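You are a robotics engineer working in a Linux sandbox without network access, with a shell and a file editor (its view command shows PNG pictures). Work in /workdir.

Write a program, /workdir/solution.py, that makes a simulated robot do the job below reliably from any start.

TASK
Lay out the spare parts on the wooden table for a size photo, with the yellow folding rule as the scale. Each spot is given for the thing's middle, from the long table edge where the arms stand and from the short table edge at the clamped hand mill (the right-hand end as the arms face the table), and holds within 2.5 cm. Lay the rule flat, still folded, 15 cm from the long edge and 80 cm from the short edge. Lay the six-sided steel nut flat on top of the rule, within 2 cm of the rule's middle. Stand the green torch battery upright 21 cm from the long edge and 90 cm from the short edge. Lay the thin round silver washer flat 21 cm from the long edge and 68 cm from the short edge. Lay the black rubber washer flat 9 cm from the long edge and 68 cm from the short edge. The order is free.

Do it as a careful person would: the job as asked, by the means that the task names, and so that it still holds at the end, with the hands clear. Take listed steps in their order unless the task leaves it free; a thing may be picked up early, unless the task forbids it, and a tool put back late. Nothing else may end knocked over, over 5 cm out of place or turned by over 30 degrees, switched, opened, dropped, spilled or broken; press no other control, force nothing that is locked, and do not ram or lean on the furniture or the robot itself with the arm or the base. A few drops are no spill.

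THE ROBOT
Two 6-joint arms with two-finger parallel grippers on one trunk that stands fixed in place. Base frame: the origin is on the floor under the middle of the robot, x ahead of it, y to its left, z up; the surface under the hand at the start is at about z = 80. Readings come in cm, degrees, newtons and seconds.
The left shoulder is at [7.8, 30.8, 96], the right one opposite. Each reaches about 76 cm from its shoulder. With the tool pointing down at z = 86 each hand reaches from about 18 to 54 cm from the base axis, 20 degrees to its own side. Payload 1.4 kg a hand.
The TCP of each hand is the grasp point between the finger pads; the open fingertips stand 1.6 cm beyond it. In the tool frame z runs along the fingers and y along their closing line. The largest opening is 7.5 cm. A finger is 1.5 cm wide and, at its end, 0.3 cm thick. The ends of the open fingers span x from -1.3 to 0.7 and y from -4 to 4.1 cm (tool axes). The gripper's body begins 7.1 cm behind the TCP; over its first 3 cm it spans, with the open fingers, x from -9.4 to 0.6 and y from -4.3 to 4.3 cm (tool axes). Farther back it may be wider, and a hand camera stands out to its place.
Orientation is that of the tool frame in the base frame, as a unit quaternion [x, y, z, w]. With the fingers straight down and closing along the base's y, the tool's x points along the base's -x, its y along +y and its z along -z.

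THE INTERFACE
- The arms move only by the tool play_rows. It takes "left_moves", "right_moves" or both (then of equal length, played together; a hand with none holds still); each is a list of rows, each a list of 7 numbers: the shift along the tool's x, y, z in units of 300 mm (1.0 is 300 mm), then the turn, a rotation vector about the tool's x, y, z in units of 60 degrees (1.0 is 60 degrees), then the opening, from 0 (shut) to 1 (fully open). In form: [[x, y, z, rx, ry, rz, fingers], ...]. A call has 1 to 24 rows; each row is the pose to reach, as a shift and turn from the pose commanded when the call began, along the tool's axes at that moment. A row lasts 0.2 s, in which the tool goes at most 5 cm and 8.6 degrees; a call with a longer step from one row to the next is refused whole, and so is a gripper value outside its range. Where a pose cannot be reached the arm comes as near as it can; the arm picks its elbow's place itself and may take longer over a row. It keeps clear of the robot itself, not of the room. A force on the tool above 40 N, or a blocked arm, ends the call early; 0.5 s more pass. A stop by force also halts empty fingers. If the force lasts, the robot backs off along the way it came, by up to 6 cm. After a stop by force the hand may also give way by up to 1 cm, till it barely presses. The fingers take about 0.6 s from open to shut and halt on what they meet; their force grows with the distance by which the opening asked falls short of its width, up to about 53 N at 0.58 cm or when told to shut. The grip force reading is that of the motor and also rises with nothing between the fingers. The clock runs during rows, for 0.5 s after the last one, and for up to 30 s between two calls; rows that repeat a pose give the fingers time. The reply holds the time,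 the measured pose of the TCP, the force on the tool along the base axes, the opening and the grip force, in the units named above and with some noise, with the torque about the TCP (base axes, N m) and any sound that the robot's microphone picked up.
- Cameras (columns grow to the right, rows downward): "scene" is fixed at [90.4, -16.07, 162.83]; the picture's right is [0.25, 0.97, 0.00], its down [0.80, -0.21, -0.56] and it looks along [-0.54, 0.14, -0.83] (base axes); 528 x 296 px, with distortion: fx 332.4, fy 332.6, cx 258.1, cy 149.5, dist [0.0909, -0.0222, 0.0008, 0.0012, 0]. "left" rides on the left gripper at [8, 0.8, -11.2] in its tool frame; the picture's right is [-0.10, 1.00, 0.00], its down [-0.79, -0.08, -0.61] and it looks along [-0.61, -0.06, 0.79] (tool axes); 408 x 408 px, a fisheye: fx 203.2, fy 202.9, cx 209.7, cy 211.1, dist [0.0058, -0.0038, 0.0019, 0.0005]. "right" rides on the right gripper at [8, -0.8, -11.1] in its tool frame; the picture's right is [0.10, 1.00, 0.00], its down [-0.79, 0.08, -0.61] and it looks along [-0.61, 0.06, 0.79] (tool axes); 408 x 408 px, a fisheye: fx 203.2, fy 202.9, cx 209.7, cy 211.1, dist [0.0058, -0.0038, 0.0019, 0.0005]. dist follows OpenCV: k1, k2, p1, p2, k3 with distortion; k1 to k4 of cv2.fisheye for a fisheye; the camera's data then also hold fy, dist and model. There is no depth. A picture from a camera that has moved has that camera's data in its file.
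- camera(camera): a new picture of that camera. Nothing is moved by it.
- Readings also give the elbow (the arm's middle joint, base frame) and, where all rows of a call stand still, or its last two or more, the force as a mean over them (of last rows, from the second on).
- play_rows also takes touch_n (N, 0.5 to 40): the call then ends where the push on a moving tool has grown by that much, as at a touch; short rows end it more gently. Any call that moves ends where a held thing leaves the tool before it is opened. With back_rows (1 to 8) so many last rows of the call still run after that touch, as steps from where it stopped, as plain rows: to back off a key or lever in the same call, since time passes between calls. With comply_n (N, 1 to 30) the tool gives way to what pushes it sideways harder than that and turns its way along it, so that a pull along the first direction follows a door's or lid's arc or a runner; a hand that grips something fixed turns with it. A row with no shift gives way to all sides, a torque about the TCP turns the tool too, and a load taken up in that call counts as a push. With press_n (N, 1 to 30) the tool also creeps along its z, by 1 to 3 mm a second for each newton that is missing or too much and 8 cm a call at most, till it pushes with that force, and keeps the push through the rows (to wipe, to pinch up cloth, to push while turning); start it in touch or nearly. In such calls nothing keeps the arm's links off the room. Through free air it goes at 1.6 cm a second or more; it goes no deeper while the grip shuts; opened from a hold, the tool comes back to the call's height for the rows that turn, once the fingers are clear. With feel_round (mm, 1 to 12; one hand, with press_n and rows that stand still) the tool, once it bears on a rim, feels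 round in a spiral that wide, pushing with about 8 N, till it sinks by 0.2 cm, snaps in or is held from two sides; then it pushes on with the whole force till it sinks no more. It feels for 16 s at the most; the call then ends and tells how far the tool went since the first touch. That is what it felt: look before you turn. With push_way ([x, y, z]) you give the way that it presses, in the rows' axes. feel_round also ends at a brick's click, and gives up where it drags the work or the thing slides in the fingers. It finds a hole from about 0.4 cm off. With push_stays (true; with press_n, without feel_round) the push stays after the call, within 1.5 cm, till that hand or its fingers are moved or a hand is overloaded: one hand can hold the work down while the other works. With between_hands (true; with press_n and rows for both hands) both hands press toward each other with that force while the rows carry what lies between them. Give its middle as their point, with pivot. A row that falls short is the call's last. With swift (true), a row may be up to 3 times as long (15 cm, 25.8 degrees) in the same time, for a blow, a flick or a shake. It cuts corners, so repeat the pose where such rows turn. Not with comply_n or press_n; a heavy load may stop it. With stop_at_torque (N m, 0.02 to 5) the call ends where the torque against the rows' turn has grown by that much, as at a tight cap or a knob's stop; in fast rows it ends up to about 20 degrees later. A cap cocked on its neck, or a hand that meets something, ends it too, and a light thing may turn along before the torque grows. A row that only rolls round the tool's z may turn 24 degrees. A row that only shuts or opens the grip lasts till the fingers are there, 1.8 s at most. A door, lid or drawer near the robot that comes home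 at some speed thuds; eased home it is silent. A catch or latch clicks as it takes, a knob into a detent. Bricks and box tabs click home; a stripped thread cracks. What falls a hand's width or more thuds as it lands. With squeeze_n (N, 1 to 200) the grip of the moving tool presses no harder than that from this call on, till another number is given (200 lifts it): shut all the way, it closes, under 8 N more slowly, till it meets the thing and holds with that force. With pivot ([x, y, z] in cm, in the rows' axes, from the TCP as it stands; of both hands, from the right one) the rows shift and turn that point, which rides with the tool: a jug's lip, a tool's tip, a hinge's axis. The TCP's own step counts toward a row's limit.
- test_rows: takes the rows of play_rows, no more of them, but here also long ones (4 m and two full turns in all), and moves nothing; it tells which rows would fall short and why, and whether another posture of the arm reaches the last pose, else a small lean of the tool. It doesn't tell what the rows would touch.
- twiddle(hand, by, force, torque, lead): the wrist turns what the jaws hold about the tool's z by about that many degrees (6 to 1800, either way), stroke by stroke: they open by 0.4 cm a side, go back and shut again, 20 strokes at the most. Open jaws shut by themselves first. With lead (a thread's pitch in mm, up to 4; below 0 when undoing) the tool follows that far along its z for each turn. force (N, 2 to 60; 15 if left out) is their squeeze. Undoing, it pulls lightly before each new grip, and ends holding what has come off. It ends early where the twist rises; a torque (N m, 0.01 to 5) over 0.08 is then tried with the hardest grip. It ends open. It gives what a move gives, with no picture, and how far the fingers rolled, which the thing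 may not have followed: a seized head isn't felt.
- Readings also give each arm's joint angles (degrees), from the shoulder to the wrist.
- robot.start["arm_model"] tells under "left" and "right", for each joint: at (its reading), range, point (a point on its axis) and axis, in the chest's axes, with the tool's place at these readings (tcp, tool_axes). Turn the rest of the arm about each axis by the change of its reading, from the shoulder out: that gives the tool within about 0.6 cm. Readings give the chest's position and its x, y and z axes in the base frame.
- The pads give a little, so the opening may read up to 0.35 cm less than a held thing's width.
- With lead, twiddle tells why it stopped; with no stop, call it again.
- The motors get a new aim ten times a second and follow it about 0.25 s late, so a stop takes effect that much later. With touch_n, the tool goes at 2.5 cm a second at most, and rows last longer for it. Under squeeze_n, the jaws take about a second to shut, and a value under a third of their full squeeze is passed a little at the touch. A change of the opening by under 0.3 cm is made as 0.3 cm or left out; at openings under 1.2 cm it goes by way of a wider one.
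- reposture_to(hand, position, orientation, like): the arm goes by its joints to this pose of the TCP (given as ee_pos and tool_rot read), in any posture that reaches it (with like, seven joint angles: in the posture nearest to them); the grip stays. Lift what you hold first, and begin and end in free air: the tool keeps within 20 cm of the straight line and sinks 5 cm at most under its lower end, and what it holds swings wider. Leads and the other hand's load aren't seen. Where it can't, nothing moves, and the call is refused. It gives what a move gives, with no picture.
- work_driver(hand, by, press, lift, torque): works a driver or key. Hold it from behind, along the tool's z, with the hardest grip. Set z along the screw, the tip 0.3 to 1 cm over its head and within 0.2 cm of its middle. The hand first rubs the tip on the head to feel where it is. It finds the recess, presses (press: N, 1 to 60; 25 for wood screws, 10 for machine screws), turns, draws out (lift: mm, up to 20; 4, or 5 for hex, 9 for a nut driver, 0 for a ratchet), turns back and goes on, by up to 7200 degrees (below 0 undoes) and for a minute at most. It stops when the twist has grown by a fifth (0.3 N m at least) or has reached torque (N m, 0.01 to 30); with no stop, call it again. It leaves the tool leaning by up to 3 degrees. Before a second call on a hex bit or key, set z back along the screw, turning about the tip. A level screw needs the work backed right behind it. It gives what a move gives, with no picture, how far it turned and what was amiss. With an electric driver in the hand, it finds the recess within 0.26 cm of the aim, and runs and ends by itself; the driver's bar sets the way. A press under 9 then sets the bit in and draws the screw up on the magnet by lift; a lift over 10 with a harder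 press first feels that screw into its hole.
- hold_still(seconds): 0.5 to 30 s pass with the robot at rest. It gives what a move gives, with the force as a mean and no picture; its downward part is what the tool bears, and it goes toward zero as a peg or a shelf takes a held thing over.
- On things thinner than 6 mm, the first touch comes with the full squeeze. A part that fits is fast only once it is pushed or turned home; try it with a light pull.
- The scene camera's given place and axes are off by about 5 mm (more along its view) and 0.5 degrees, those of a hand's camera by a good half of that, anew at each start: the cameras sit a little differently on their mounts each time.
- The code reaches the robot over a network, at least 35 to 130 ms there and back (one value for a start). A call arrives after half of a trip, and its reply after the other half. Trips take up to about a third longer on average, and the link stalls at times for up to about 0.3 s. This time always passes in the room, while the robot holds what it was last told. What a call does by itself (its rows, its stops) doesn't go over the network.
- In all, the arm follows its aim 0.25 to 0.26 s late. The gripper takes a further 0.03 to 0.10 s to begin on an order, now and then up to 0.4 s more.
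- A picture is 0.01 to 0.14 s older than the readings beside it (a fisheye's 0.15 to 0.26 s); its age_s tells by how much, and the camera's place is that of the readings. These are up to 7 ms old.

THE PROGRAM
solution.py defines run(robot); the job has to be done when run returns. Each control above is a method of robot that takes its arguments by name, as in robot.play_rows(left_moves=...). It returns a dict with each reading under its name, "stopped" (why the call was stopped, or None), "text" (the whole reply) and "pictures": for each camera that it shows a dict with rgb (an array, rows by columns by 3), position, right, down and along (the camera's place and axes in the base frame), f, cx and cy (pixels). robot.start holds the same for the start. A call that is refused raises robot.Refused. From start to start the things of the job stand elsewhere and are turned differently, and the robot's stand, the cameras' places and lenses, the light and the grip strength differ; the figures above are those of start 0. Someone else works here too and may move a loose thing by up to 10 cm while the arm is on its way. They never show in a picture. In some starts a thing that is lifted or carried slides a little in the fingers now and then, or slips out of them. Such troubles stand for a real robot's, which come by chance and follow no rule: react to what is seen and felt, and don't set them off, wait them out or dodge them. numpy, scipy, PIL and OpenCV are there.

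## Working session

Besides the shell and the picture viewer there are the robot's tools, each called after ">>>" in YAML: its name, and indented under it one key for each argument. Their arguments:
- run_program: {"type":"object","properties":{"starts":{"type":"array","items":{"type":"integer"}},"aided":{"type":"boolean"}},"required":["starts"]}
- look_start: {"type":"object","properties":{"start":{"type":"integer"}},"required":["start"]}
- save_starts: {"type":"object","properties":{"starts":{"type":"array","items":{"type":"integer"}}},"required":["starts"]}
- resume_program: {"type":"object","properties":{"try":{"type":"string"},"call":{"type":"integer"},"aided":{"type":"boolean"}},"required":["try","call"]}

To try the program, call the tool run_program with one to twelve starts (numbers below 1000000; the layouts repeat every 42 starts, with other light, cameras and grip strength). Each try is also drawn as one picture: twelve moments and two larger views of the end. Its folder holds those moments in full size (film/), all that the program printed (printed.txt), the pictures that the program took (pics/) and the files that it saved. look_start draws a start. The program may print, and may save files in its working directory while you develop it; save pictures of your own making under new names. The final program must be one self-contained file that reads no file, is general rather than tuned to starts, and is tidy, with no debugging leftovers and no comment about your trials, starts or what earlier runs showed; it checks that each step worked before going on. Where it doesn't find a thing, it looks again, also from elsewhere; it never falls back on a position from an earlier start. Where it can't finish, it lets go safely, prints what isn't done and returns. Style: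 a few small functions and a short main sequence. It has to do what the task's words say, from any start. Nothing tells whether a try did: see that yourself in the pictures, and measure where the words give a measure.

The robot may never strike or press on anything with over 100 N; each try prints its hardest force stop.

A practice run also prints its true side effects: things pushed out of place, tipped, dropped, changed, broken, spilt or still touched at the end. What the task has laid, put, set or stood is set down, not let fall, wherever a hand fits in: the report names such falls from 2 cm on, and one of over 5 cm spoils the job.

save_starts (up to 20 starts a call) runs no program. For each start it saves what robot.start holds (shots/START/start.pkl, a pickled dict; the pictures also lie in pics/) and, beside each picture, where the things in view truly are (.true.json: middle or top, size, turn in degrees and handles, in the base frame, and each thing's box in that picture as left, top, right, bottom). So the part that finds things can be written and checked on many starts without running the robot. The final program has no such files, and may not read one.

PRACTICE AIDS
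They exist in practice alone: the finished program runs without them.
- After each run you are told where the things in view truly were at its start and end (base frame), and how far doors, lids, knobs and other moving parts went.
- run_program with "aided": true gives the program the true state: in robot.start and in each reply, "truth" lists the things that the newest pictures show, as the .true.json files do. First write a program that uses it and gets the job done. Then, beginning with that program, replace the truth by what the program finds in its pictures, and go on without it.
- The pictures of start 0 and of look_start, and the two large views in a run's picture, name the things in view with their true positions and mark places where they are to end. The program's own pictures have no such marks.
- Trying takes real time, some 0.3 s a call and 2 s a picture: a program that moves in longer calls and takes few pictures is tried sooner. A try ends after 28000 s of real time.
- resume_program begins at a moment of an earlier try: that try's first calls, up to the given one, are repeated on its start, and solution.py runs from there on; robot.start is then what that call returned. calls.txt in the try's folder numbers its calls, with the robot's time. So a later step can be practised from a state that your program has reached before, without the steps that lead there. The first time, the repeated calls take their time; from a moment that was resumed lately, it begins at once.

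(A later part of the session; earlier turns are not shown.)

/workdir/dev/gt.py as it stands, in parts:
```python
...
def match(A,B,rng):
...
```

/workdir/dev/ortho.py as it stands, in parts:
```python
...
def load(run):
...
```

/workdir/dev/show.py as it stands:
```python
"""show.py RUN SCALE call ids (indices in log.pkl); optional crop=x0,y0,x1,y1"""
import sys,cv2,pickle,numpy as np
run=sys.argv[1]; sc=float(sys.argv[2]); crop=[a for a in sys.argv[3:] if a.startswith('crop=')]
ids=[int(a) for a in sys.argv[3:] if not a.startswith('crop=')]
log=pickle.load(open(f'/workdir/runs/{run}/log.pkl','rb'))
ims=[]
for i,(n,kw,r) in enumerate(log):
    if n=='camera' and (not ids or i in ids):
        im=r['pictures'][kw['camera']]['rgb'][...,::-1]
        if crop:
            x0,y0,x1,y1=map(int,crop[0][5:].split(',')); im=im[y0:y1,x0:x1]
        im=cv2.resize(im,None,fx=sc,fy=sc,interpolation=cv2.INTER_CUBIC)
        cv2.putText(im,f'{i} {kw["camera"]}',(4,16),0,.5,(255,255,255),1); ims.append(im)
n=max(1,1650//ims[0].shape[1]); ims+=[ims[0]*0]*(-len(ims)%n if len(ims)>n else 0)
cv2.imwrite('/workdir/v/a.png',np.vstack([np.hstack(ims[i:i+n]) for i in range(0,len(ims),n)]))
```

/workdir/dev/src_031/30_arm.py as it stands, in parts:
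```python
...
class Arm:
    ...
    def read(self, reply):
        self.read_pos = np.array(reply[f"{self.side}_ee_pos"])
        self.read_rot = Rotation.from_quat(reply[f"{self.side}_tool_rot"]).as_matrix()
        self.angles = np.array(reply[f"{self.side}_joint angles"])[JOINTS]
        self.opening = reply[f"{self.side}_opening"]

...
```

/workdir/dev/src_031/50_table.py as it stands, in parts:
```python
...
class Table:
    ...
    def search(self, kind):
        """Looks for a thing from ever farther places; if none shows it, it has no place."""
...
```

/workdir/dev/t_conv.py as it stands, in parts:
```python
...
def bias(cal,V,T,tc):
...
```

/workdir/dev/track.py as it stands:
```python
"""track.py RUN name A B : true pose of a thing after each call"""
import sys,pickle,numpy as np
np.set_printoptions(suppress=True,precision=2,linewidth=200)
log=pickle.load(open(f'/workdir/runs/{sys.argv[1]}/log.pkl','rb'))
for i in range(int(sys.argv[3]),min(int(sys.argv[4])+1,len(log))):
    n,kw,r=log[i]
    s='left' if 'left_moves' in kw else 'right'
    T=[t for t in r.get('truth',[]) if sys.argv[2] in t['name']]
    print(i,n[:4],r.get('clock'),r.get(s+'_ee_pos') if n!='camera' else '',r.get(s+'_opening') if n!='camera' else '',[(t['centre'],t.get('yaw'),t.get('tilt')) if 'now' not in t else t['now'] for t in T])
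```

View /workdir/v/a.png

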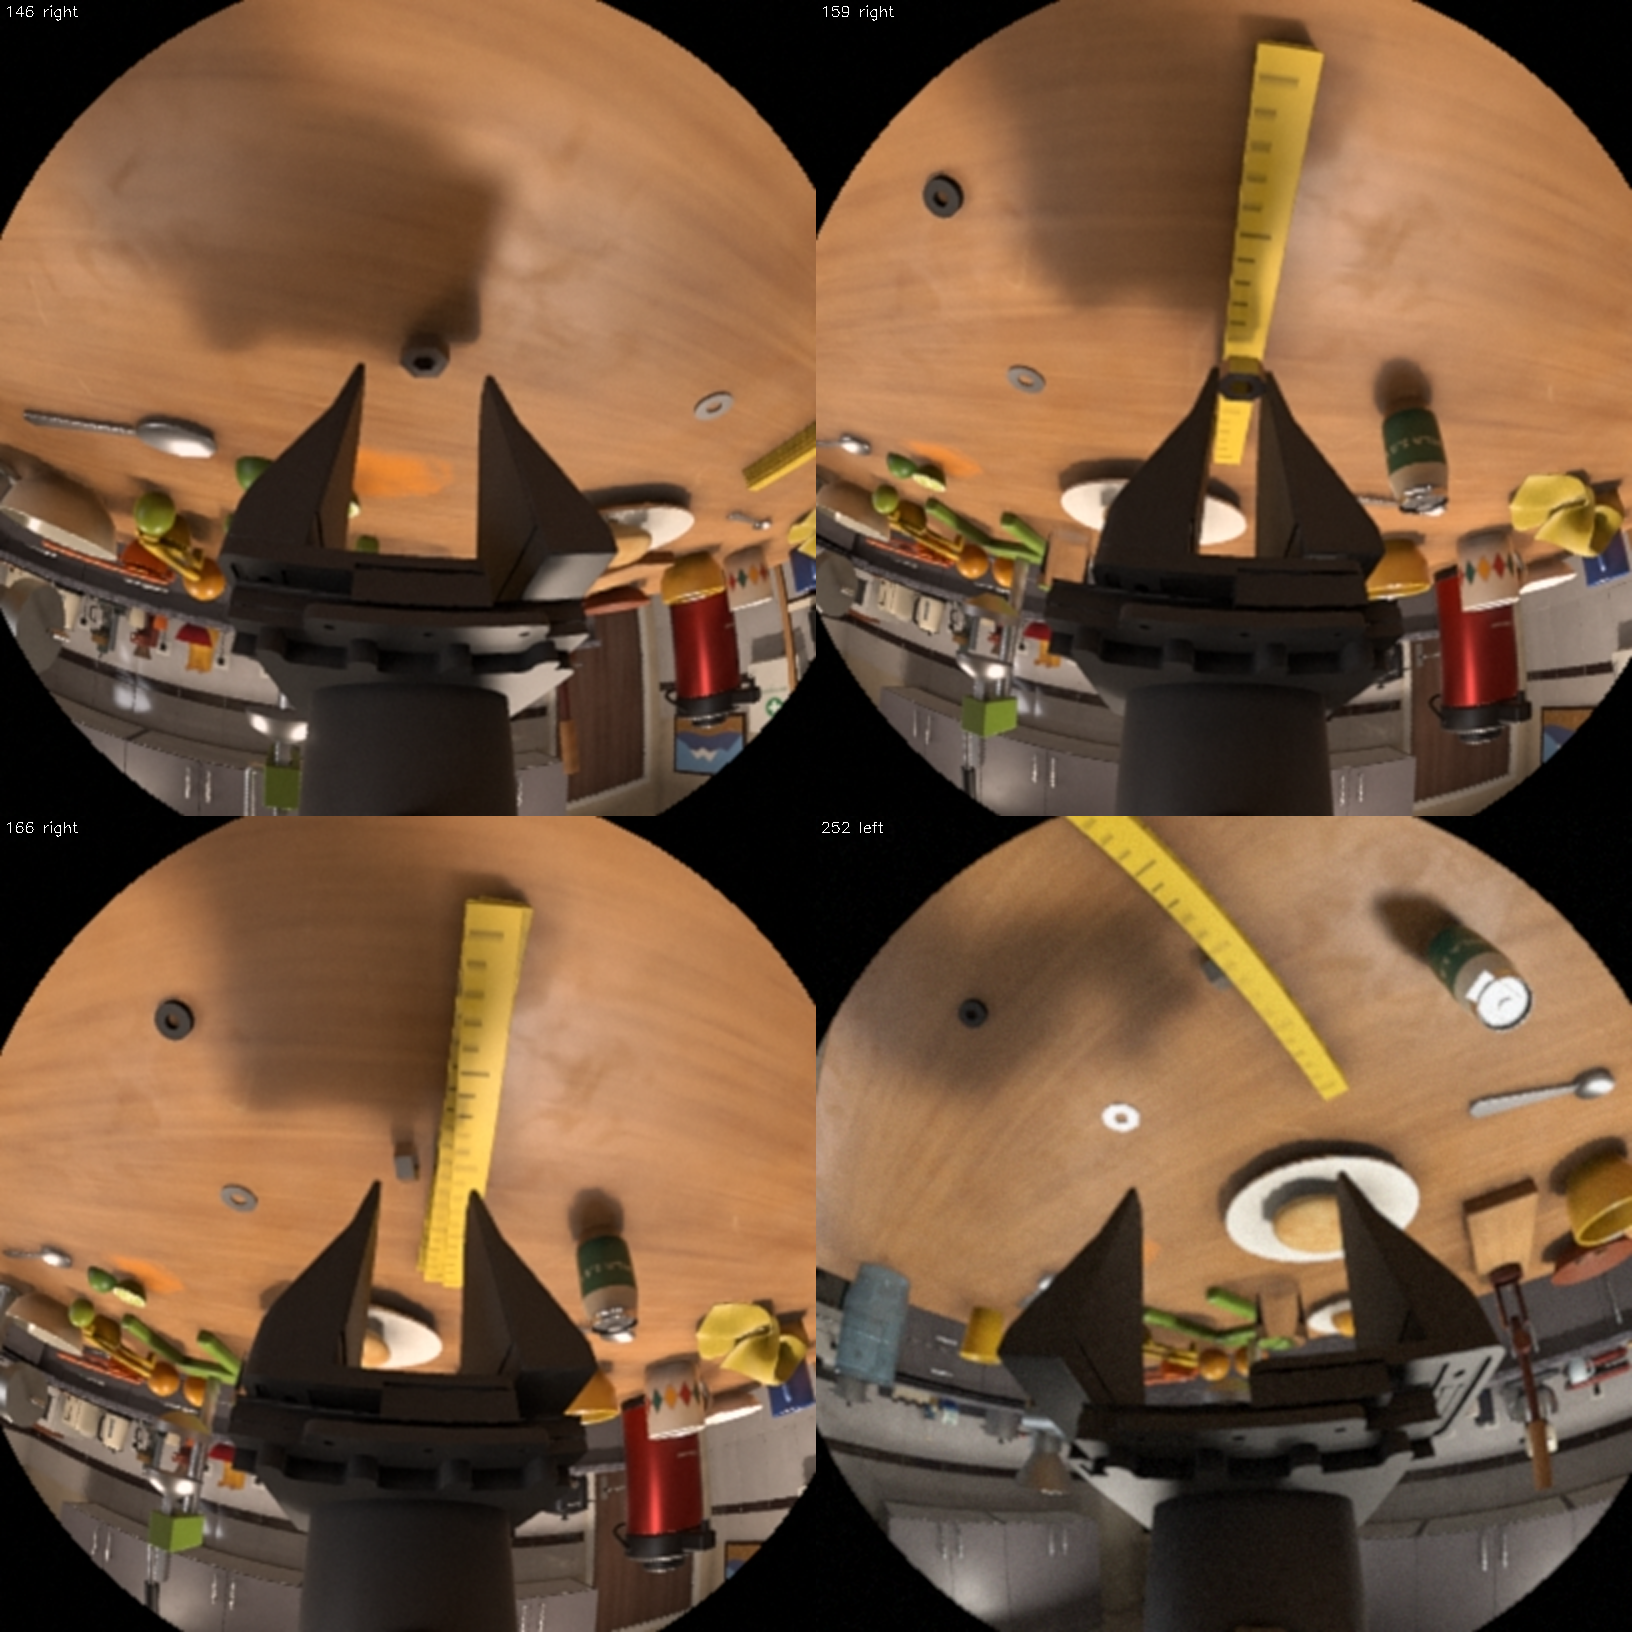

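```bash
cd /workdir/dev; python3 - <<'E'
import pickle,numpy as np,glob
np.set_printoptions(suppress=True,precision=2,linewidth=200)
log=pickle.load(open('/workdir/runs/033_start102/log.pkl','rb'))
print(log[0][2]['arm_model']['right']['range'])
for i in (157,162,163,164,167): print(i,log[i][2]['right_joint angles'])
# sideways travel in the rise after each release
from scipy.spatial.transform import Rotation as R
for d in sorted(glob.glob('/workdir/runs/03[0-3]*')):
    log=pickle.load(open(d+'/log.pkl','rb')); out=[]; f0={}
    for i,(n,kw,r) in enumerate(log[:-1]):
        if n=='play_rows':
            s='left' if 'left_moves' in kw else 'right'; f=kw[s+'_moves'][-1][6]
            if f0.get(s)==0 and f>0 and log[i+1][0]=='play_rows':
                T=R.from_quat(r[s+'_tool_rot']).as_matrix(); dd=np.array(log[i+1][2][s+'_ee_pos'])-r[s+'_ee_pos']
                if np.linalg.norm(dd[:2])>.6: out.append(f"{i}: side {dd@T[:,1]:.1f} level {np.linalg.norm(dd[:2]):.1f} up {dd[2]:.1f}")
            f0[s]=f
    if out: print(d.split('/')[-1],out)
E
python3 t_pinch.py nut 02 03 | awk '{print $1,$2,$6,$9,$10,$11}' | column -c 200; python3 events.py 02 03 2>/dev/null | grep -o "^[0-9_a-z]* \|[0-9]*:\(slide\|MISS\) large nut[^|]*open 0[^|]*\|[0-9]*:MISS large nut" | grep -B1 nut
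```

```text
[[-148.0, 173.0], [-88.0, 118.0], [0.0, 0.0], [2.0, 175.0], [-88.0, 88.0], [2.0, 178.0], [-118.0, 118.0]]
157 [44.8, 61.1, 0.0, 40.5, 62.2, 101.1, 39.6]
162 [44.6, 62.6, 0.0, 41.3, 60.6, 101.3, 39.7]
163 [44.7, 62.6, 0.0, 41.3, 60.7, 101.3, 39.7]
164 [44.7, 59.3, 0.0, 41.9, 65.0, 101.3, 39.7]
167 [44.7, 54.0, 0.0, 42.2, 71.4, 101.3, 39.7]
030_start62 ['201: side 0.2 level 1.2 up 6.1']
030_start63 ['89: side 0.6 level 0.9 up 4.1']
030_start65 ['89: side -0.2 level 0.9 up 2.8']
030_start69 ['117: side 0.6 level 1.2 up 3.5', '142: side -0.3 level 1.1 up 6.7']
030_start71 ['114: side 0.2 level 1.0 up 6.6']
030_start73 ['166: side -0.1 level 0.7 up 7.6']
031_start85 ['116: side -0.3 level 2.0 up 6.5']
031_start86 ['81: side 0.5 level 1.0 up 4.2']
031_start87 ['187: side 0.2 level 1.0 up 4.2', '213: side -0.0 level 1.1 up 6.8', '241: side -0.5 level 1.1 up 2.7']
031_start89 ['144: side 0.5 level 0.8 up 4.1']
031_start90 ['115: side 0.7 level 0.9 up 4.5']
031_start92 ['177: side 0.1 level 1.6 up 6.6']
031_start93 ['119: side 0.6 level 1.0 up 4.2']
031_start94 ['138: side 0.1 level 1.6 up 4.7']
031_start95 ['113: side 0.4 level 1.5 up 3.6', '138: side -0.2 level 1.2 up 6.9']
032_start103 ['135: side -0.0 level 1.1 up 6.6']
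032_start44 ['61: side 0.7 level 1.1 up 4.0', '85: side -0.2 level 1.1 up 6.5']
032_start53 ['122: side 0.6 level 1.6 up 3.5', '146: side -0.2 level 1.2 up 7.1']
032_start85 ['89: side 0.5 level 1.1 up 4.2']
032_start87 ['103: side -0.1 level 1.2 up 2.6', '137: side 0.3 level 1.0 up 4.2', '163: side -0.0 level 1.0 up 6.9']
032_start89 ['180: side 0.3 level 0.8 up 4.1']
032_start96 ['112: side 0.4 level 1.7 up 3.4']
032_start98 ['151: side -0.0 level 1.3 up 6.3']
033_start100 ['89: side 0.5 level 0.8 up 4.2', '114: side -0.1 level 0.7 up 7.3']
033_start101 ['139: side -0.1 level 0.8 up 7.2']
033_start102 ['163: side -0.8 level 1.4 up 2.4']
033_start104 ['136: side 0.3 level 1.2 up 6.5']
033_start87 ['112: side 0.1 level 1.0 up 4.3', '138: side -0.0 level 1.2 up 6.8']
033_start97 ['147: side -0.4 level 1.6 up 7.0']
033_start99 ['111: side 0.5 level 0.9 up 4.3', '137: side -0.1 level 2.0 up 6.7']bash: column: command not found
Traceback (most recent call last):
  File "/workdir/dev/t_pinch.py", line 7, in <module>
    L=open(d+'/notes.txt').read().split('\n'); cur=None
      ~~~~^^^^^^^^^^^^^^^^
FileNotFoundError: [Errno 2] No such file or directory: '/workdir/runs/026_start62/notes.txt'
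```

```bash
cd /workdir/dev; python3 - <<'E'
import glob,re,numpy as np
def vec(s): return np.array([float(v) for v in re.search(r'\[([^\]]*)\]',s).group(1).split()])
for d in sorted(glob.glob('/workdir/runs/02[01]*')+glob.glob('/workdir/runs/03*')):
    L=open(d+'/notes.txt').read().split('\n'); cur=None; bias=[]; 
    for i,l in enumerate(L):
        m=re.match(r'TRANSFER (\d+) (.*) (left|right) take (\[.*?\]) (-?\d+) lean (\d+)',l)
        if m: cur=m; low=[]; g=None
        if l.startswith('SQUARE'): cur=None
        if not cur: continue
        if l.startswith('  lower'): low.append(vec(l)[2])
        if l.startswith('  gripped'):
            if 'washer' in cur.group(2): bias.append(vec(l)[2])
            g=(low,vec(l)[2],l.split()[1]); low=[]
        if l.startswith('  let go') and 'nut' in cur.group(2):
            print(d.split('/')[-1],cur.group(3),'lean',cur.group(6),'take',*g[0],'grip',g[1],g[2],'| tips %.2f'%(.3+g[1]-np.mean(bias or [0])),'| put',*low,'go',vec(l)[2])
E
```

```text
020_start31 right lean 8 take 1.16 0.21 -0.24 grip -0.22 1.85 | tips 0.16 | put 1.04 0.52 0.14 go 0.17
020_start42 right lean 32 take 1.34 0.28 -0.01 grip -0.0 1.84 | tips 0.28 | put 1.52 0.42 0.06 go 0.05
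020_start43 right lean 4 take 1.2 0.58 0.27 0.1 grip 0.3 1.83 | tips 0.61 | put 1.03 0.62 0.11 go 0.12
020_start44 right lean 24 take 0.78 0.32 0.23 -0.17 grip -0.18 1.82 | tips 0.12 | put 1.42 0.68 0.2 go 0.25
020_start46 right lean 16 take 1.14 0.51 0.07 grip 0.08 1.85 | tips 0.36 | put 1.62 0.56 0.23 go 0.24
020_start49 right lean 12 take 1.13 0.39 0.05 grip 0.06 1.58 | tips 0.35 | put 1.52 0.17 go 0.19
020_start51 right lean 24 take 1.27 0.35 -0.1 grip -0.11 1.6 | tips 0.17 | put 1.68 0.51 0.32 go 0.32
020_start57 right lean 28 take 0.93 0.07 grip 0.11 1.59 | tips 0.47 | put 1.66 0.53 0.08 go 0.05
021_start52 right lean 0 take 1.01 0.57 -0.03 grip -0.09 1.61 | tips 0.21 | put 0.93 0.36 go 0.56
021_start53 right lean 28 take 1.24 0.07 grip 0.1 1.59 | tips 0.30 | put 0.49 0.41 0.3 go 0.33
021_start54 right lean 32 take 1.08 0.65 0.04 grip 0.01 1.84 | tips 0.28 | put 0.7 0.4 0.19 go 0.23
021_start55 right lean 4 take 1.28 0.49 -0.02 grip -0.01 1.59 | tips 0.23 | put 1.54 0.92 0.12 go 0.13
021_start56 right lean 28 take 1.25 0.32 -0.04 grip -0.06 1.85 | tips 0.08 | put 0.69 0.63 0.12 go 0.11
021_start58 right lean 4 take 1.26 0.29 0.09 grip 0.06 1.58 | tips 0.41 | put 1.46 0.38 0.08 go 0.11
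021_start59 right lean 4 take 0.94 0.57 -0.08 grip -0.1 1.85 | tips 0.27 | put 0.96 0.37 go 0.24
021_start61 right lean 28 take 0.76 0.5 0.27 0.22 grip 0.22 1.6 | tips 0.50 | put 1.31 0.61 0.09 go 0.01
030_start60 right lean 20 take 1.19 0.39 -0.08 grip -0.08 1.63 | tips 0.16 | put 1.6 0.3 go 0.09
030_start62 right lean 12 take 1.28 0.36 -0.04 grip -0.09 1.63 | tips 0.23 | put 1.55 0.67 0.14 go 0.16
030_start63 right lean 0 take 1.17 0.33 -0.15 grip -0.13 1.66 | tips 0.19 | put 1.55 0.44 0.29 go 0.34
030_start65 right lean 0 take 1.23 0.32 -0.11 grip -0.08 1.84 | tips 0.30 | put 0.86 0.74 0.21 go 0.36
030_start66 right lean 0 take 1.18 0.2 0.1 grip 0.13 1.85 | tips 0.43 | put 1.54 0.21 go 0.42
030_start67 right lean 8 take 1.2 0.41 -0.02 grip -0.11 1.64 | tips 0.10 | put 1.46 0.33 go 0.45
030_start69 right lean 20 take 0.92 0.13 grip 0.26 1.85 | tips 0.55 | put 0.95 0.63 0.12 go 0.16
030_start71 right lean 4 take 1.26 0.38 -0.08 grip -0.12 1.84 | tips 0.16 | put 1.48 0.37 0.27 go 0.13
030_start72 right lean 16 take 1.27 -0.17 grip -0.19 1.64 | tips 0.03 | put 0.82 0.5 0.14 go 0.23
030_start73 right lean 8 take 0.5 0.58 -0.1 grip -0.11 1.85 | tips 0.14 | put 1.29 0.52 0.02 go 0.07
031_start84 right lean 32 take 0.95 0.47 0.23 -0.02 grip -0.0 1.85 | tips 0.19 | put 1.61 0.42 0.18 go 0.22
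031_start85 right lean 20 take 1.16 0.4 0.11 grip 0.08 1.84 | tips 0.43 | put 1.04 0.44 0.19 go 0.07
031_start86 right lean 24 take 0.71 0.28 0.12 grip -0.01 1.85 | tips 0.29 | put 1.05 0.64 0.29 go 0.32
031_start87 right lean 20 take 1.19 0.41 0.11 grip 0.05 1.62 | tips 0.49 | put 1.61 0.29 go 0.46
031_start88 right lean 16 take 1.13 0.31 -0.21 grip -0.22 1.84 | tips 0.05 | put 1.5 0.5 0.22 go 0.19
031_start89 right lean 24 take 0.72 0.64 0.14 grip 0.06 1.85 | tips 0.26 | put 1.31 0.78 0.12 go 0.12
031_start90 right lean 12 take 1.49 0.27 0.05 grip 0.09 1.62 | tips 0.43 | put 1.05 0.56 0.24 go 0.27
031_start91 right lean 12 take 1.29 0.39 -0.04 grip 0.01 1.63 | tips 0.41 | put 1.55 0.37 0.19 go 0.2
031_start92 right lean 0 take 1.33 0.36 -0.09 grip -0.09 1.85 | tips 0.26 | put 1.56 0.12 go 0.16
031_start93 right lean 24 take 1.2 0.35 -0.18 grip -0.16 1.64 | tips 0.12 | put 1.6 0.66 0.21 go 0.26
031_start94 right lean 0 take 0.96 0.37 -0.05 grip -0.02 1.66 | tips 0.29 | put 0.95 0.47 0.34 go 0.36
031_start95 right lean 28 take 1.32 0.31 -0.18 grip -0.15 1.87 | tips -0.00 | put 1.1 0.22 -0.02 go 0.04
031_start95 right lean 28 take 1.27 0.33 0.01 grip 0.01 1.85 | tips 0.16 | put 0.83 0.23 -0.03 go -0.02
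031_start95 right lean 28 take 0.91 0.6 -0.03 grip -0.01 1.85 | tips 0.14 | put 0.93 0.62 0.33 go 0.32
032_start103 right lean 28 take 0.64 0.11 grip -0.01 1.84 | tips 0.20 | put 1.5 0.57 0.17 go 0.2
032_start44 right lean 28 take 0.92 0.12 grip 0.24 1.86 | tips 0.50 | put 1.1 0.53 0.11 go 0.13
032_start53 right lean 28 take 1.29 0.3 -0.14 grip -0.11 1.83 | tips 0.10 | put 0.88 0.73 0.35 go 0.33
032_start85 right lean 4 take 0.95 0.48 0.25 0.0 grip 0.01 1.84 | tips 0.31 | put 1.14 0.51 0.12 go 0.16
032_start87 right lean 20 take 1.08 0.27 -0.04 grip -0.03 1.62 | tips 0.32 | put 1.52 0.5 0.46 0.44 go 0.45
032_start89 right lean 24 take 0.87 0.84 -0.11 grip 0.01 1.62 | tips 0.27 | put 1.51 0.46 0.26 go 0.26
032_start96 right lean 32 take 1.11 0.65 -0.18 grip -0.14 1.86 | tips 0.10 | put 0.83 0.44 0.03 go 0.06
032_start98 right lean 28 take 1.08 0.2 0.12 grip 0.14 1.85 | tips 0.38 | put 0.76 0.37 0.09 go 0.11
033_start100 right lean 4 take 1.15 0.34 0.03 grip 0.06 1.84 | tips 0.44 | put 1.12 0.51 0.19 go 0.2
033_start101 right lean 0 take 1.15 0.27 0.12 grip 0.08 1.84 | tips 0.44 | put 1.45 0.61 0.17 go 0.18
033_start102 right lean 20 take 1.39 0.35 -0.12 grip -0.15 1.62 | tips 0.06 | put 1.65 0.37 go 0.24
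033_start104 right lean 8 take 1.13 0.14 grip 0.14 1.63 | tips 0.45 | put 1.12 0.35 go 0.46
033_start87 right lean 20 take 1.23 0.42 -0.08 grip -0.06 1.62 | tips 0.34 | put 1.57 0.43 0.38 0.35 go 0.52
033_start89 right lean 24 take 1.48 0.54 0.12 grip 0.01 1.88 | tips 0.29 | put 1.59 0.72 0.28 go 0.22
033_start97 right lean 4 take 1.18 0.52 0.01 grip 0.03 1.66 | tips 0.19 | put 0.95 0.44 0.12 go 0.11
033_start99 right lean 28 take 1.31 0.34 0.27 -0.36 grip -0.29 1.84 | tips 0.07 | put 1.51 0.53 0.2 go 0.22
```

```bash
cd /workdir/dev; awk '/TRANSFER.*nut/{p=1} p' ../runs/031_start95/notes.txt | cut -c1-200 | grep -v "carried"; python3 track.py 031_start95 "large nut" 165 250 | grep came
```

```text
TRANSFER 142 steel nut right take [ 55.47 -28.07] 5 lean 28 7.8 put [55.63 -3.44] -2 5.2
confirm 146 steel nut [(array([ 55.47, -28.2 ]), 2, 2.0, 0.0)] [ 2.43  3.2   6.33  2.03  2.43 -3.43  2.83  0.94]
confirm 149 steel nut [(array([ 55.44, -28.07]), 5, 2.0, 0.0)] [ 1.93  2.98  4.9   1.83  1.7  -3.51  1.06  1.01]
  lower 1.2 [-0.01 -0.05  1.32] 
  lower 0.45 [-0.19 -0.1   0.31] 
  lower 0 [-0.18 -0.07 -0.18] 
  gripped 1.87 [-0.15 -0.1  -0.15]
  lifted 1.5 4 1.87 
confirm 162 folding rule [(array([54.82, -3.08]), 171, 0.45, 0.0), (array([54.96, -3.06]), 173, 0.38, 0.0)] 
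  lifted 3.15 4 1.87 
  lower 1.2 [-0.16 -0.04  1.1 ] 
  lower 0.45 [-0.22 -0.02  0.22] 
  lower 0 [-0.17 -0.06 -0.02] 
  let go [-0.15 -0.04  0.04]
confirm 175 steel nut [(array([ 55.44, -28.14]), 0, 2.0, 0.0)] [ 2.35  3.16  5.92  1.99  2.3  -3.19  2.47  1.06]
TRANSFER 176 steel nut right take [ 55.44 -28.14] 0 lean 28 7.6 put [55.63 -3.44] -2 5.2
confirm 178 steel nut [(array([ 55.41, -27.94]), 2, 2.0, 0.0)] [ 2.29  3.1   6.08  2.22  2.76 -3.47  2.35  0.87]
confirm 181 steel nut [(array([ 55.28, -28.07]), 2, 1.96, 0.0)] [ 1.86  2.91  4.79  2.03  1.88 -3.3   0.78  0.96]
  lower 1.2 [ 0.02 -0.04  1.27] 
  lower 0.45 [-0.09 -0.03  0.33] 
  lower 0 [-0.12 -0.04  0.01] 
  gripped 1.85 [-0.1  -0.01  0.01]
  lifted 1.5 4 1.85 
confirm 194 folding rule [(array([55.94, -3.3 ]), 171, 0.28, 0.0), (array([55.92, -3.31]), 172, 0.25, 0.0)] 
  lifted 3.15 4 1.85 
  lower 1.2 [-0.27 -0.03  0.83] 
  lower 0.45 [-0.28 -0.    0.23] 
  lower 0 [-0.11 -0.02 -0.03] 
  let go [-0.08 -0.01 -0.02]
confirm 207 steel nut [(array([ 55.35, -28.14]), 2, 2.0, 0.0)] [ 2.23  3.04  5.96  2.12  2.38 -3.66  2.16  0.98]
TRANSFER 208 steel nut right take [ 55.35 -28.14] 2 lean 28 7.7 put [55.63 -3.44] -2 5.2
confirm 210 steel nut [(array([ 55.35, -28.11]), 2, 2.0, 0.0)] [ 2.38  3.15  5.82  2.16  2.6  -3.38  2.51  0.97]
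confirm 213 steel nut [(array([ 55.22, -28.07]), 5, 1.96, 0.0)] [ 1.82  2.93  4.86  1.94  1.89 -3.15  0.87  0.96]
  lower 1.2 [-0.23  0.    0.91] 
  lower 0.45 [0.09 0.05 0.6 ] 
  lower 0 [-0.08  0.   -0.03] 
  gripped 1.85 [-0.04  0.02 -0.01]
  lifted 1.5 4 1.85 
confirm 226 folding rule [(array([54.84, -3.08]), 170, 0.74, 0.0), (array([54.88, -2.93]), 173, 0.47, 0.0)] 
  lower 1.4 [-0.22 -0.06  0.93] 
  lower 0.65 [-0.16 -0.17  0.62] 
  lower 0.2 [-0.1  -0.09  0.33] 
  let go [-0.02 -0.09  0.32]
confirm 234 folding rule [(array([55.04, -3.32]), 172, 1.0, 0.0)] 
confirm 234 steel nut [(array([55.44, -3.18]), -8, 2.0, 0.0)] [ 2.67  3.23  5.61  1.98  2.27 -4.09  2.17  5.09]
confirm 238 rubber washer [(array([ 49.18, -15.26]), 0, 1.35, 0.0)] [ 0.8   3.29  1.4   2.31  1.28 -2.87 -1.53 -0.35]
confirm 241 silver washer [(array([ 61.55, -15.2 ]), 0, 1.84, 0.0)] [1.65 4.09 3.03 2.26 1.24 3.67 4.63 0.43]
confirm 241 folding rule [(array([55.25, -3.18]), 172, 1.72, 0.0)] 
confirm 245 battery [(array([60.81,  6.99]), 0, 1.9, 0.0)] 
confirm 249 steel nut [(array([55.04, -2.95]), -5, 1.15, 0.0)] [ 1.09  4.15  2.7   1.71  0.55 -1.3   4.55  0.75]
175 came None   [([55.3, -27.8, 80.4], 33.0, 0)]
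178 came None   [([55.3, -27.8, 80.4], 33.0, 0)]
181 came None   [([55.3, -27.8, 80.4], 33.0, 0)]
194 came None   [([55.6, -3.2, 83.3], 29.0, 0)]
207 came None   [([55.2, -27.7, 80.4], 33.0, 0)]
210 came None   [([55.2, -27.7, 80.4], 33.0, 0)]
213 came None   [([55.2, -27.7, 80.4], 33.0, 0)]
226 came None   [([55.5, -3.3, 83.4], 26.0, 0)]
234 came None   [([54.7, -3.0, 82.1], 26.0, 0)]
238 came None   [([54.7, -3.0, 82.1], 26.0, 0)]
241 came None   [([54.7, -3.0, 82.1], 26.0, 0)]
245 came None   [([54.7, -3.0, 82.1], 26.0, 0)]
249 came None   [([54.7, -3.0, 82.1], 26.0, 0)]
```

```bash
cd /workdir/dev; python3 show.py 031_start95 2 162 194; cat lib.py; for d in ../runs/03[0-3]*; do awk '/TRANSFER/{p=($0 ~ /nut/)} p&&/carried/{c=1} p&&c&&/^confirm.*folding/{print FILENAME, $0; c=0}' $d/notes.txt; done | sed 's/.*runs.//; s/.notes.txt confirm//; s/folding rule//; s/array//g' | cut -c1-130
```

```text
import glob,pickle,types,sys,os
import numpy as np
def core():
    m=types.ModuleType('core'); sys.modules['core']=m
    src=''.join(open(f).read() for f in sorted(glob.glob('/workdir/src/*.py')))
    open('/tmp/core.py','w').write(src)
    m.note=lambda *a,keep=None:keep and setattr(keep[0],'debug',keep[1])
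    exec(compile(src,'/tmp/core.py','exec'),m.__dict__); return m
np.set_printoptions(suppress=True,precision=2,linewidth=200)
class Fake:
    def __init__(s,start): s.start=start
def replay(C,run,refit=False):
    """views of a recorded run, calibrated (cached)"""
    log=pickle.load(open(f'/workdir/runs/{run}/log.pkl','rb')); st=log[0][2]
    cal=C.Calibration(); arms={s:C.Arm(Fake(st),s,cal,{}) for s in ('left','right')}
    V=[C.View(st['pictures'][s],a) for s,a in arms.items()]
    for v in V: v.truth={t['name']:t for t in st.get('truth',[])}; v.call=0
    for i,(n,kw,r) in enumerate(log[1:],1):
        if n=='camera':
            s=kw['camera']
            if s=='scene': continue
            v=C.View(r['pictures'][s],arms[s]); v.truth={t['name']:t for t in r.get('truth',[])}; v.call=i; V.append(v)
        elif 'left_ee_pos' in r:
            for a in arms.values(): a.read(r)
    f=f'/workdir/runs/{run}/cal.pkl'
    if os.path.exists(f) and not refit: cal.error,cal.edge_x=pickle.load(open(f,'rb'))
    else:
        cal.edge_x=np.mean([np.median(C.straight(C.edge_points(v,0,np.arange(20,52,.05),v.c[1]+np.arange(-24,25,3.)),0)[:,0]) for v in V[:2]])
        cal.fit(V[:14]); pickle.dump((cal.error,cal.edge_x),open(f,'wb'))
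    for v in V: cal.correct(v)
    return cal,V,log
def gtviews(C,run,side):
    st,S=pickle.load(open(f'/workdir/dev/gt_{run}_{side}.pkl','rb')); arm=C.Arm(Fake(st),side,C.Calibration(),{}); V=[]
    for s in S:
        arm.read(s['r']); v=C.View(s['pic'],arm); v.R,v.c=s['R'],s['c']; v.truth={t['name']:t for t in st['truth']}; V.append(v)
    return V
NAMES={'STEEL':'steel washer','RUBBER':'tap washer','NUT':'large nut','RULE':'folding rule','BATTERY':'torch battery'}
def dataset(C,pats):
    for d in sorted(sum([glob.glob(f'/workdir/runs/{a}*') for a in pats],[])):
        if not os.path.exists(d+'/cal.pkl'): continue
        run=d.split('/')[-1]; cal,V,log=replay(C,run)
        tb=[t for t in log[0][2]['truth'] if t['name']=='work table'][0]['centre']
        known={}
        for v in V:
            v.run=run; v.corner=np.array([tb[0]-42.5,tb[1]-80]); v.edge_x=cal.edge_x
            known.update(v.truth); v.known=dict(known)
        for v in V[::-1]:
            for k,t in known.items(): v.known.setdefault(k,t)
            known.update(v.truth)
            
        yield from V
030_start60 160  [(([44.88,  6.92]), 180, 2.1, 0.0)] 
030_start62 223  [(([50.38, -7.9 ]), 165, 2.04, 0.0)] 
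030_start63 135  [(([44.97, -2.51]), 181, 1.97, 0.0), (([44.98, -2.52]), 181, 1.96, 0.0)] 
030_start65 163  [(([44.87, -2.77]), -180, 1.86, 0.0), (([44.88, -2.76]), 180, 1.87, 0.0)] 
030_start66 161  [(([44.65, -2.91]), 181, 1.97, 0.0), (([44.62, -2.9 ]), 180, 1.97, 0.0)] 
030_start67 174  [(([45.07,  2.37]), 180, 2.21, 0.0)] 
030_start69 164  [(([49.88, -2.55]), 173, 1.81, 0.0)] 
030_start71 136  [(([45.11, -2.91]), 181, 1.8, 0.0), (([45.1 , -2.93]), -180, 1.81, 0.0)] 
030_start72 161  [(([50.51, -2.68]), 180, 2.1, 0.0), (([50.5 , -2.66]), -180, 2.07, 0.0)] 
030_start73 190  [(([45.26, -3.62]), 180, 1.59, 0.0), (([45.28, -3.6 ]), -180, 1.58, 0.0)] 
031_start84 164  [(([45.88, -3.1 ]), -180, 1.21, 0.0), (([45.36, -3.14]), -180, 1.22, 0.0)] 
031_start85 198  [(([45.2 , -7.54]), 180, 1.6, 0.0), (([45.22, -7.54]), -180, 1.61, 0.0)] 
031_start86 130  [(([50.23, -2.88]), 179, 1.51, 0.0), (([50.23, -2.88]), -181, 1.51, 0.0)] 
031_start87 237  [(([50.68,  2.71]), 157, 1.39, 0.0)] 
031_start88 163  [(([45.56,  1.92]), -180, 1.87, 0.0), (([45.58,  1.99]), -179, 1.72, 0.0)] 
031_start89 192  [(([45.62,  2.74]), 180, 1.46, 0.0), (([45.61,  2.78]), -179, 1.16, 0.0)] 
031_start90 164  [(([45.25, -3.04]), 180, 2.18, 0.0), (([45.24, -3.07]), -180, 2.21, 0.0)] 
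031_start91 160  [(([45.15,  2.64]), -172, 2.32, 0.0), (([45.15,  2.63]), -172, 2.32, 0.0)] 
031_start92 200  [(([45.19, -3.24]), 180, 2.16, 0.0), (([45.17, -3.24]), -180, 2.16, 0.0)] 
031_start93 167  [(([50.6 ,  1.97]), -180, 1.55, 0.0)] 
031_start94 162  [(([44.8 , -3.12]), 180, 2.19, 0.0), (([44.82, -3.14]), 180, 2.19, 0.0)] 
031_start95 162  [(([54.82, -3.08]), 171, 0.45, 0.0), (([54.96, -3.06]), 173, 0.38, 0.0)] 
031_start95 194  [(([55.94, -3.3 ]), 171, 0.28, 0.0), (([55.92, -3.31]), 172, 0.25, 0.0)] 
031_start95 226  [(([54.84, -3.08]), 170, 0.74, 0.0), (([54.88, -2.93]), 173, 0.47, 0.0)] 
032_start103 157  [(([50.75, -2.57]), 172, 1.35, 0.0)] 
032_start44 169  [(([50.35, -2.98]), -179, 1.74, 0.0), (([50.78, -2.97]), -179, 1.55, 0.0)] 
032_start53 170  [(([54.96, -3.09]), 172, 1.18, 0.0), (([54.96, -3.08]), 173, 1.08, 0.0)] 
032_start85 137  [(([45.09, -7.79]), 180, 1.46, 0.0), (([45.06, -7.84]), -180, 1.52, 0.0)] 
032_start87 198  [(([50.43,  2.55]), 165, 1.24, 0.0)] 
032_start89 228  [(([45.84,  2.58]), 180, 1.64, 0.0), (([45.83,  2.67]), -178, 0.96, 0.0)] 
032_start96 160  [(([55.26, -2.8 ]), 157, 1.88, 0.0), (([58.57, -3.69]), 162, -0.66, 0.0)] 
032_start98 173  [(([55.27, -3.24]), 173, 0.92, 0.0), (([55.26, -3.25]), 172, 0.91, 0.0)] 
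033_start100 136  [(([44.78, -2.71]), -172, 1.67, 0.0), (([44.77, -2.72]), -172, 1.68, 0.0)] 
033_start101 163  [(([45.14, -3.01]), 180, 1.89, 0.0), (([45.16, -3.01]), 180, 1.88, 0.0)] 
033_start102 159  [(([45.17,  7.18]), 179, 1.53, 0.0), (([45.18,  7.19]), -181, 1.53, 0.0)] 
033_start104 157  [(([49.51, -7.84]), 164, 1.6, 0.0), (([49.5 , -7.86]), 164, 1.59, 0.0)] 
033_start87 162  [(([50.35,  2.61]), 157, 1.26, 0.0)] 
033_start89 175  [(([45.66,  2.54]), 179, 1.67, 0.0), (([45.46,  2.61]), -178, 0.87, 0.0)] 
033_start97 170  [(([45.38, -2.88]), 180, 2.08, 0.0), (([45.39, -2.92]), 180, 2.09, 0.0)] 
033_start99 162  [(([45.47, -7.66]), 164, 1.26, 0.0), (([45.46, -7.68]), 165, 1.26, 0.0)] 
```

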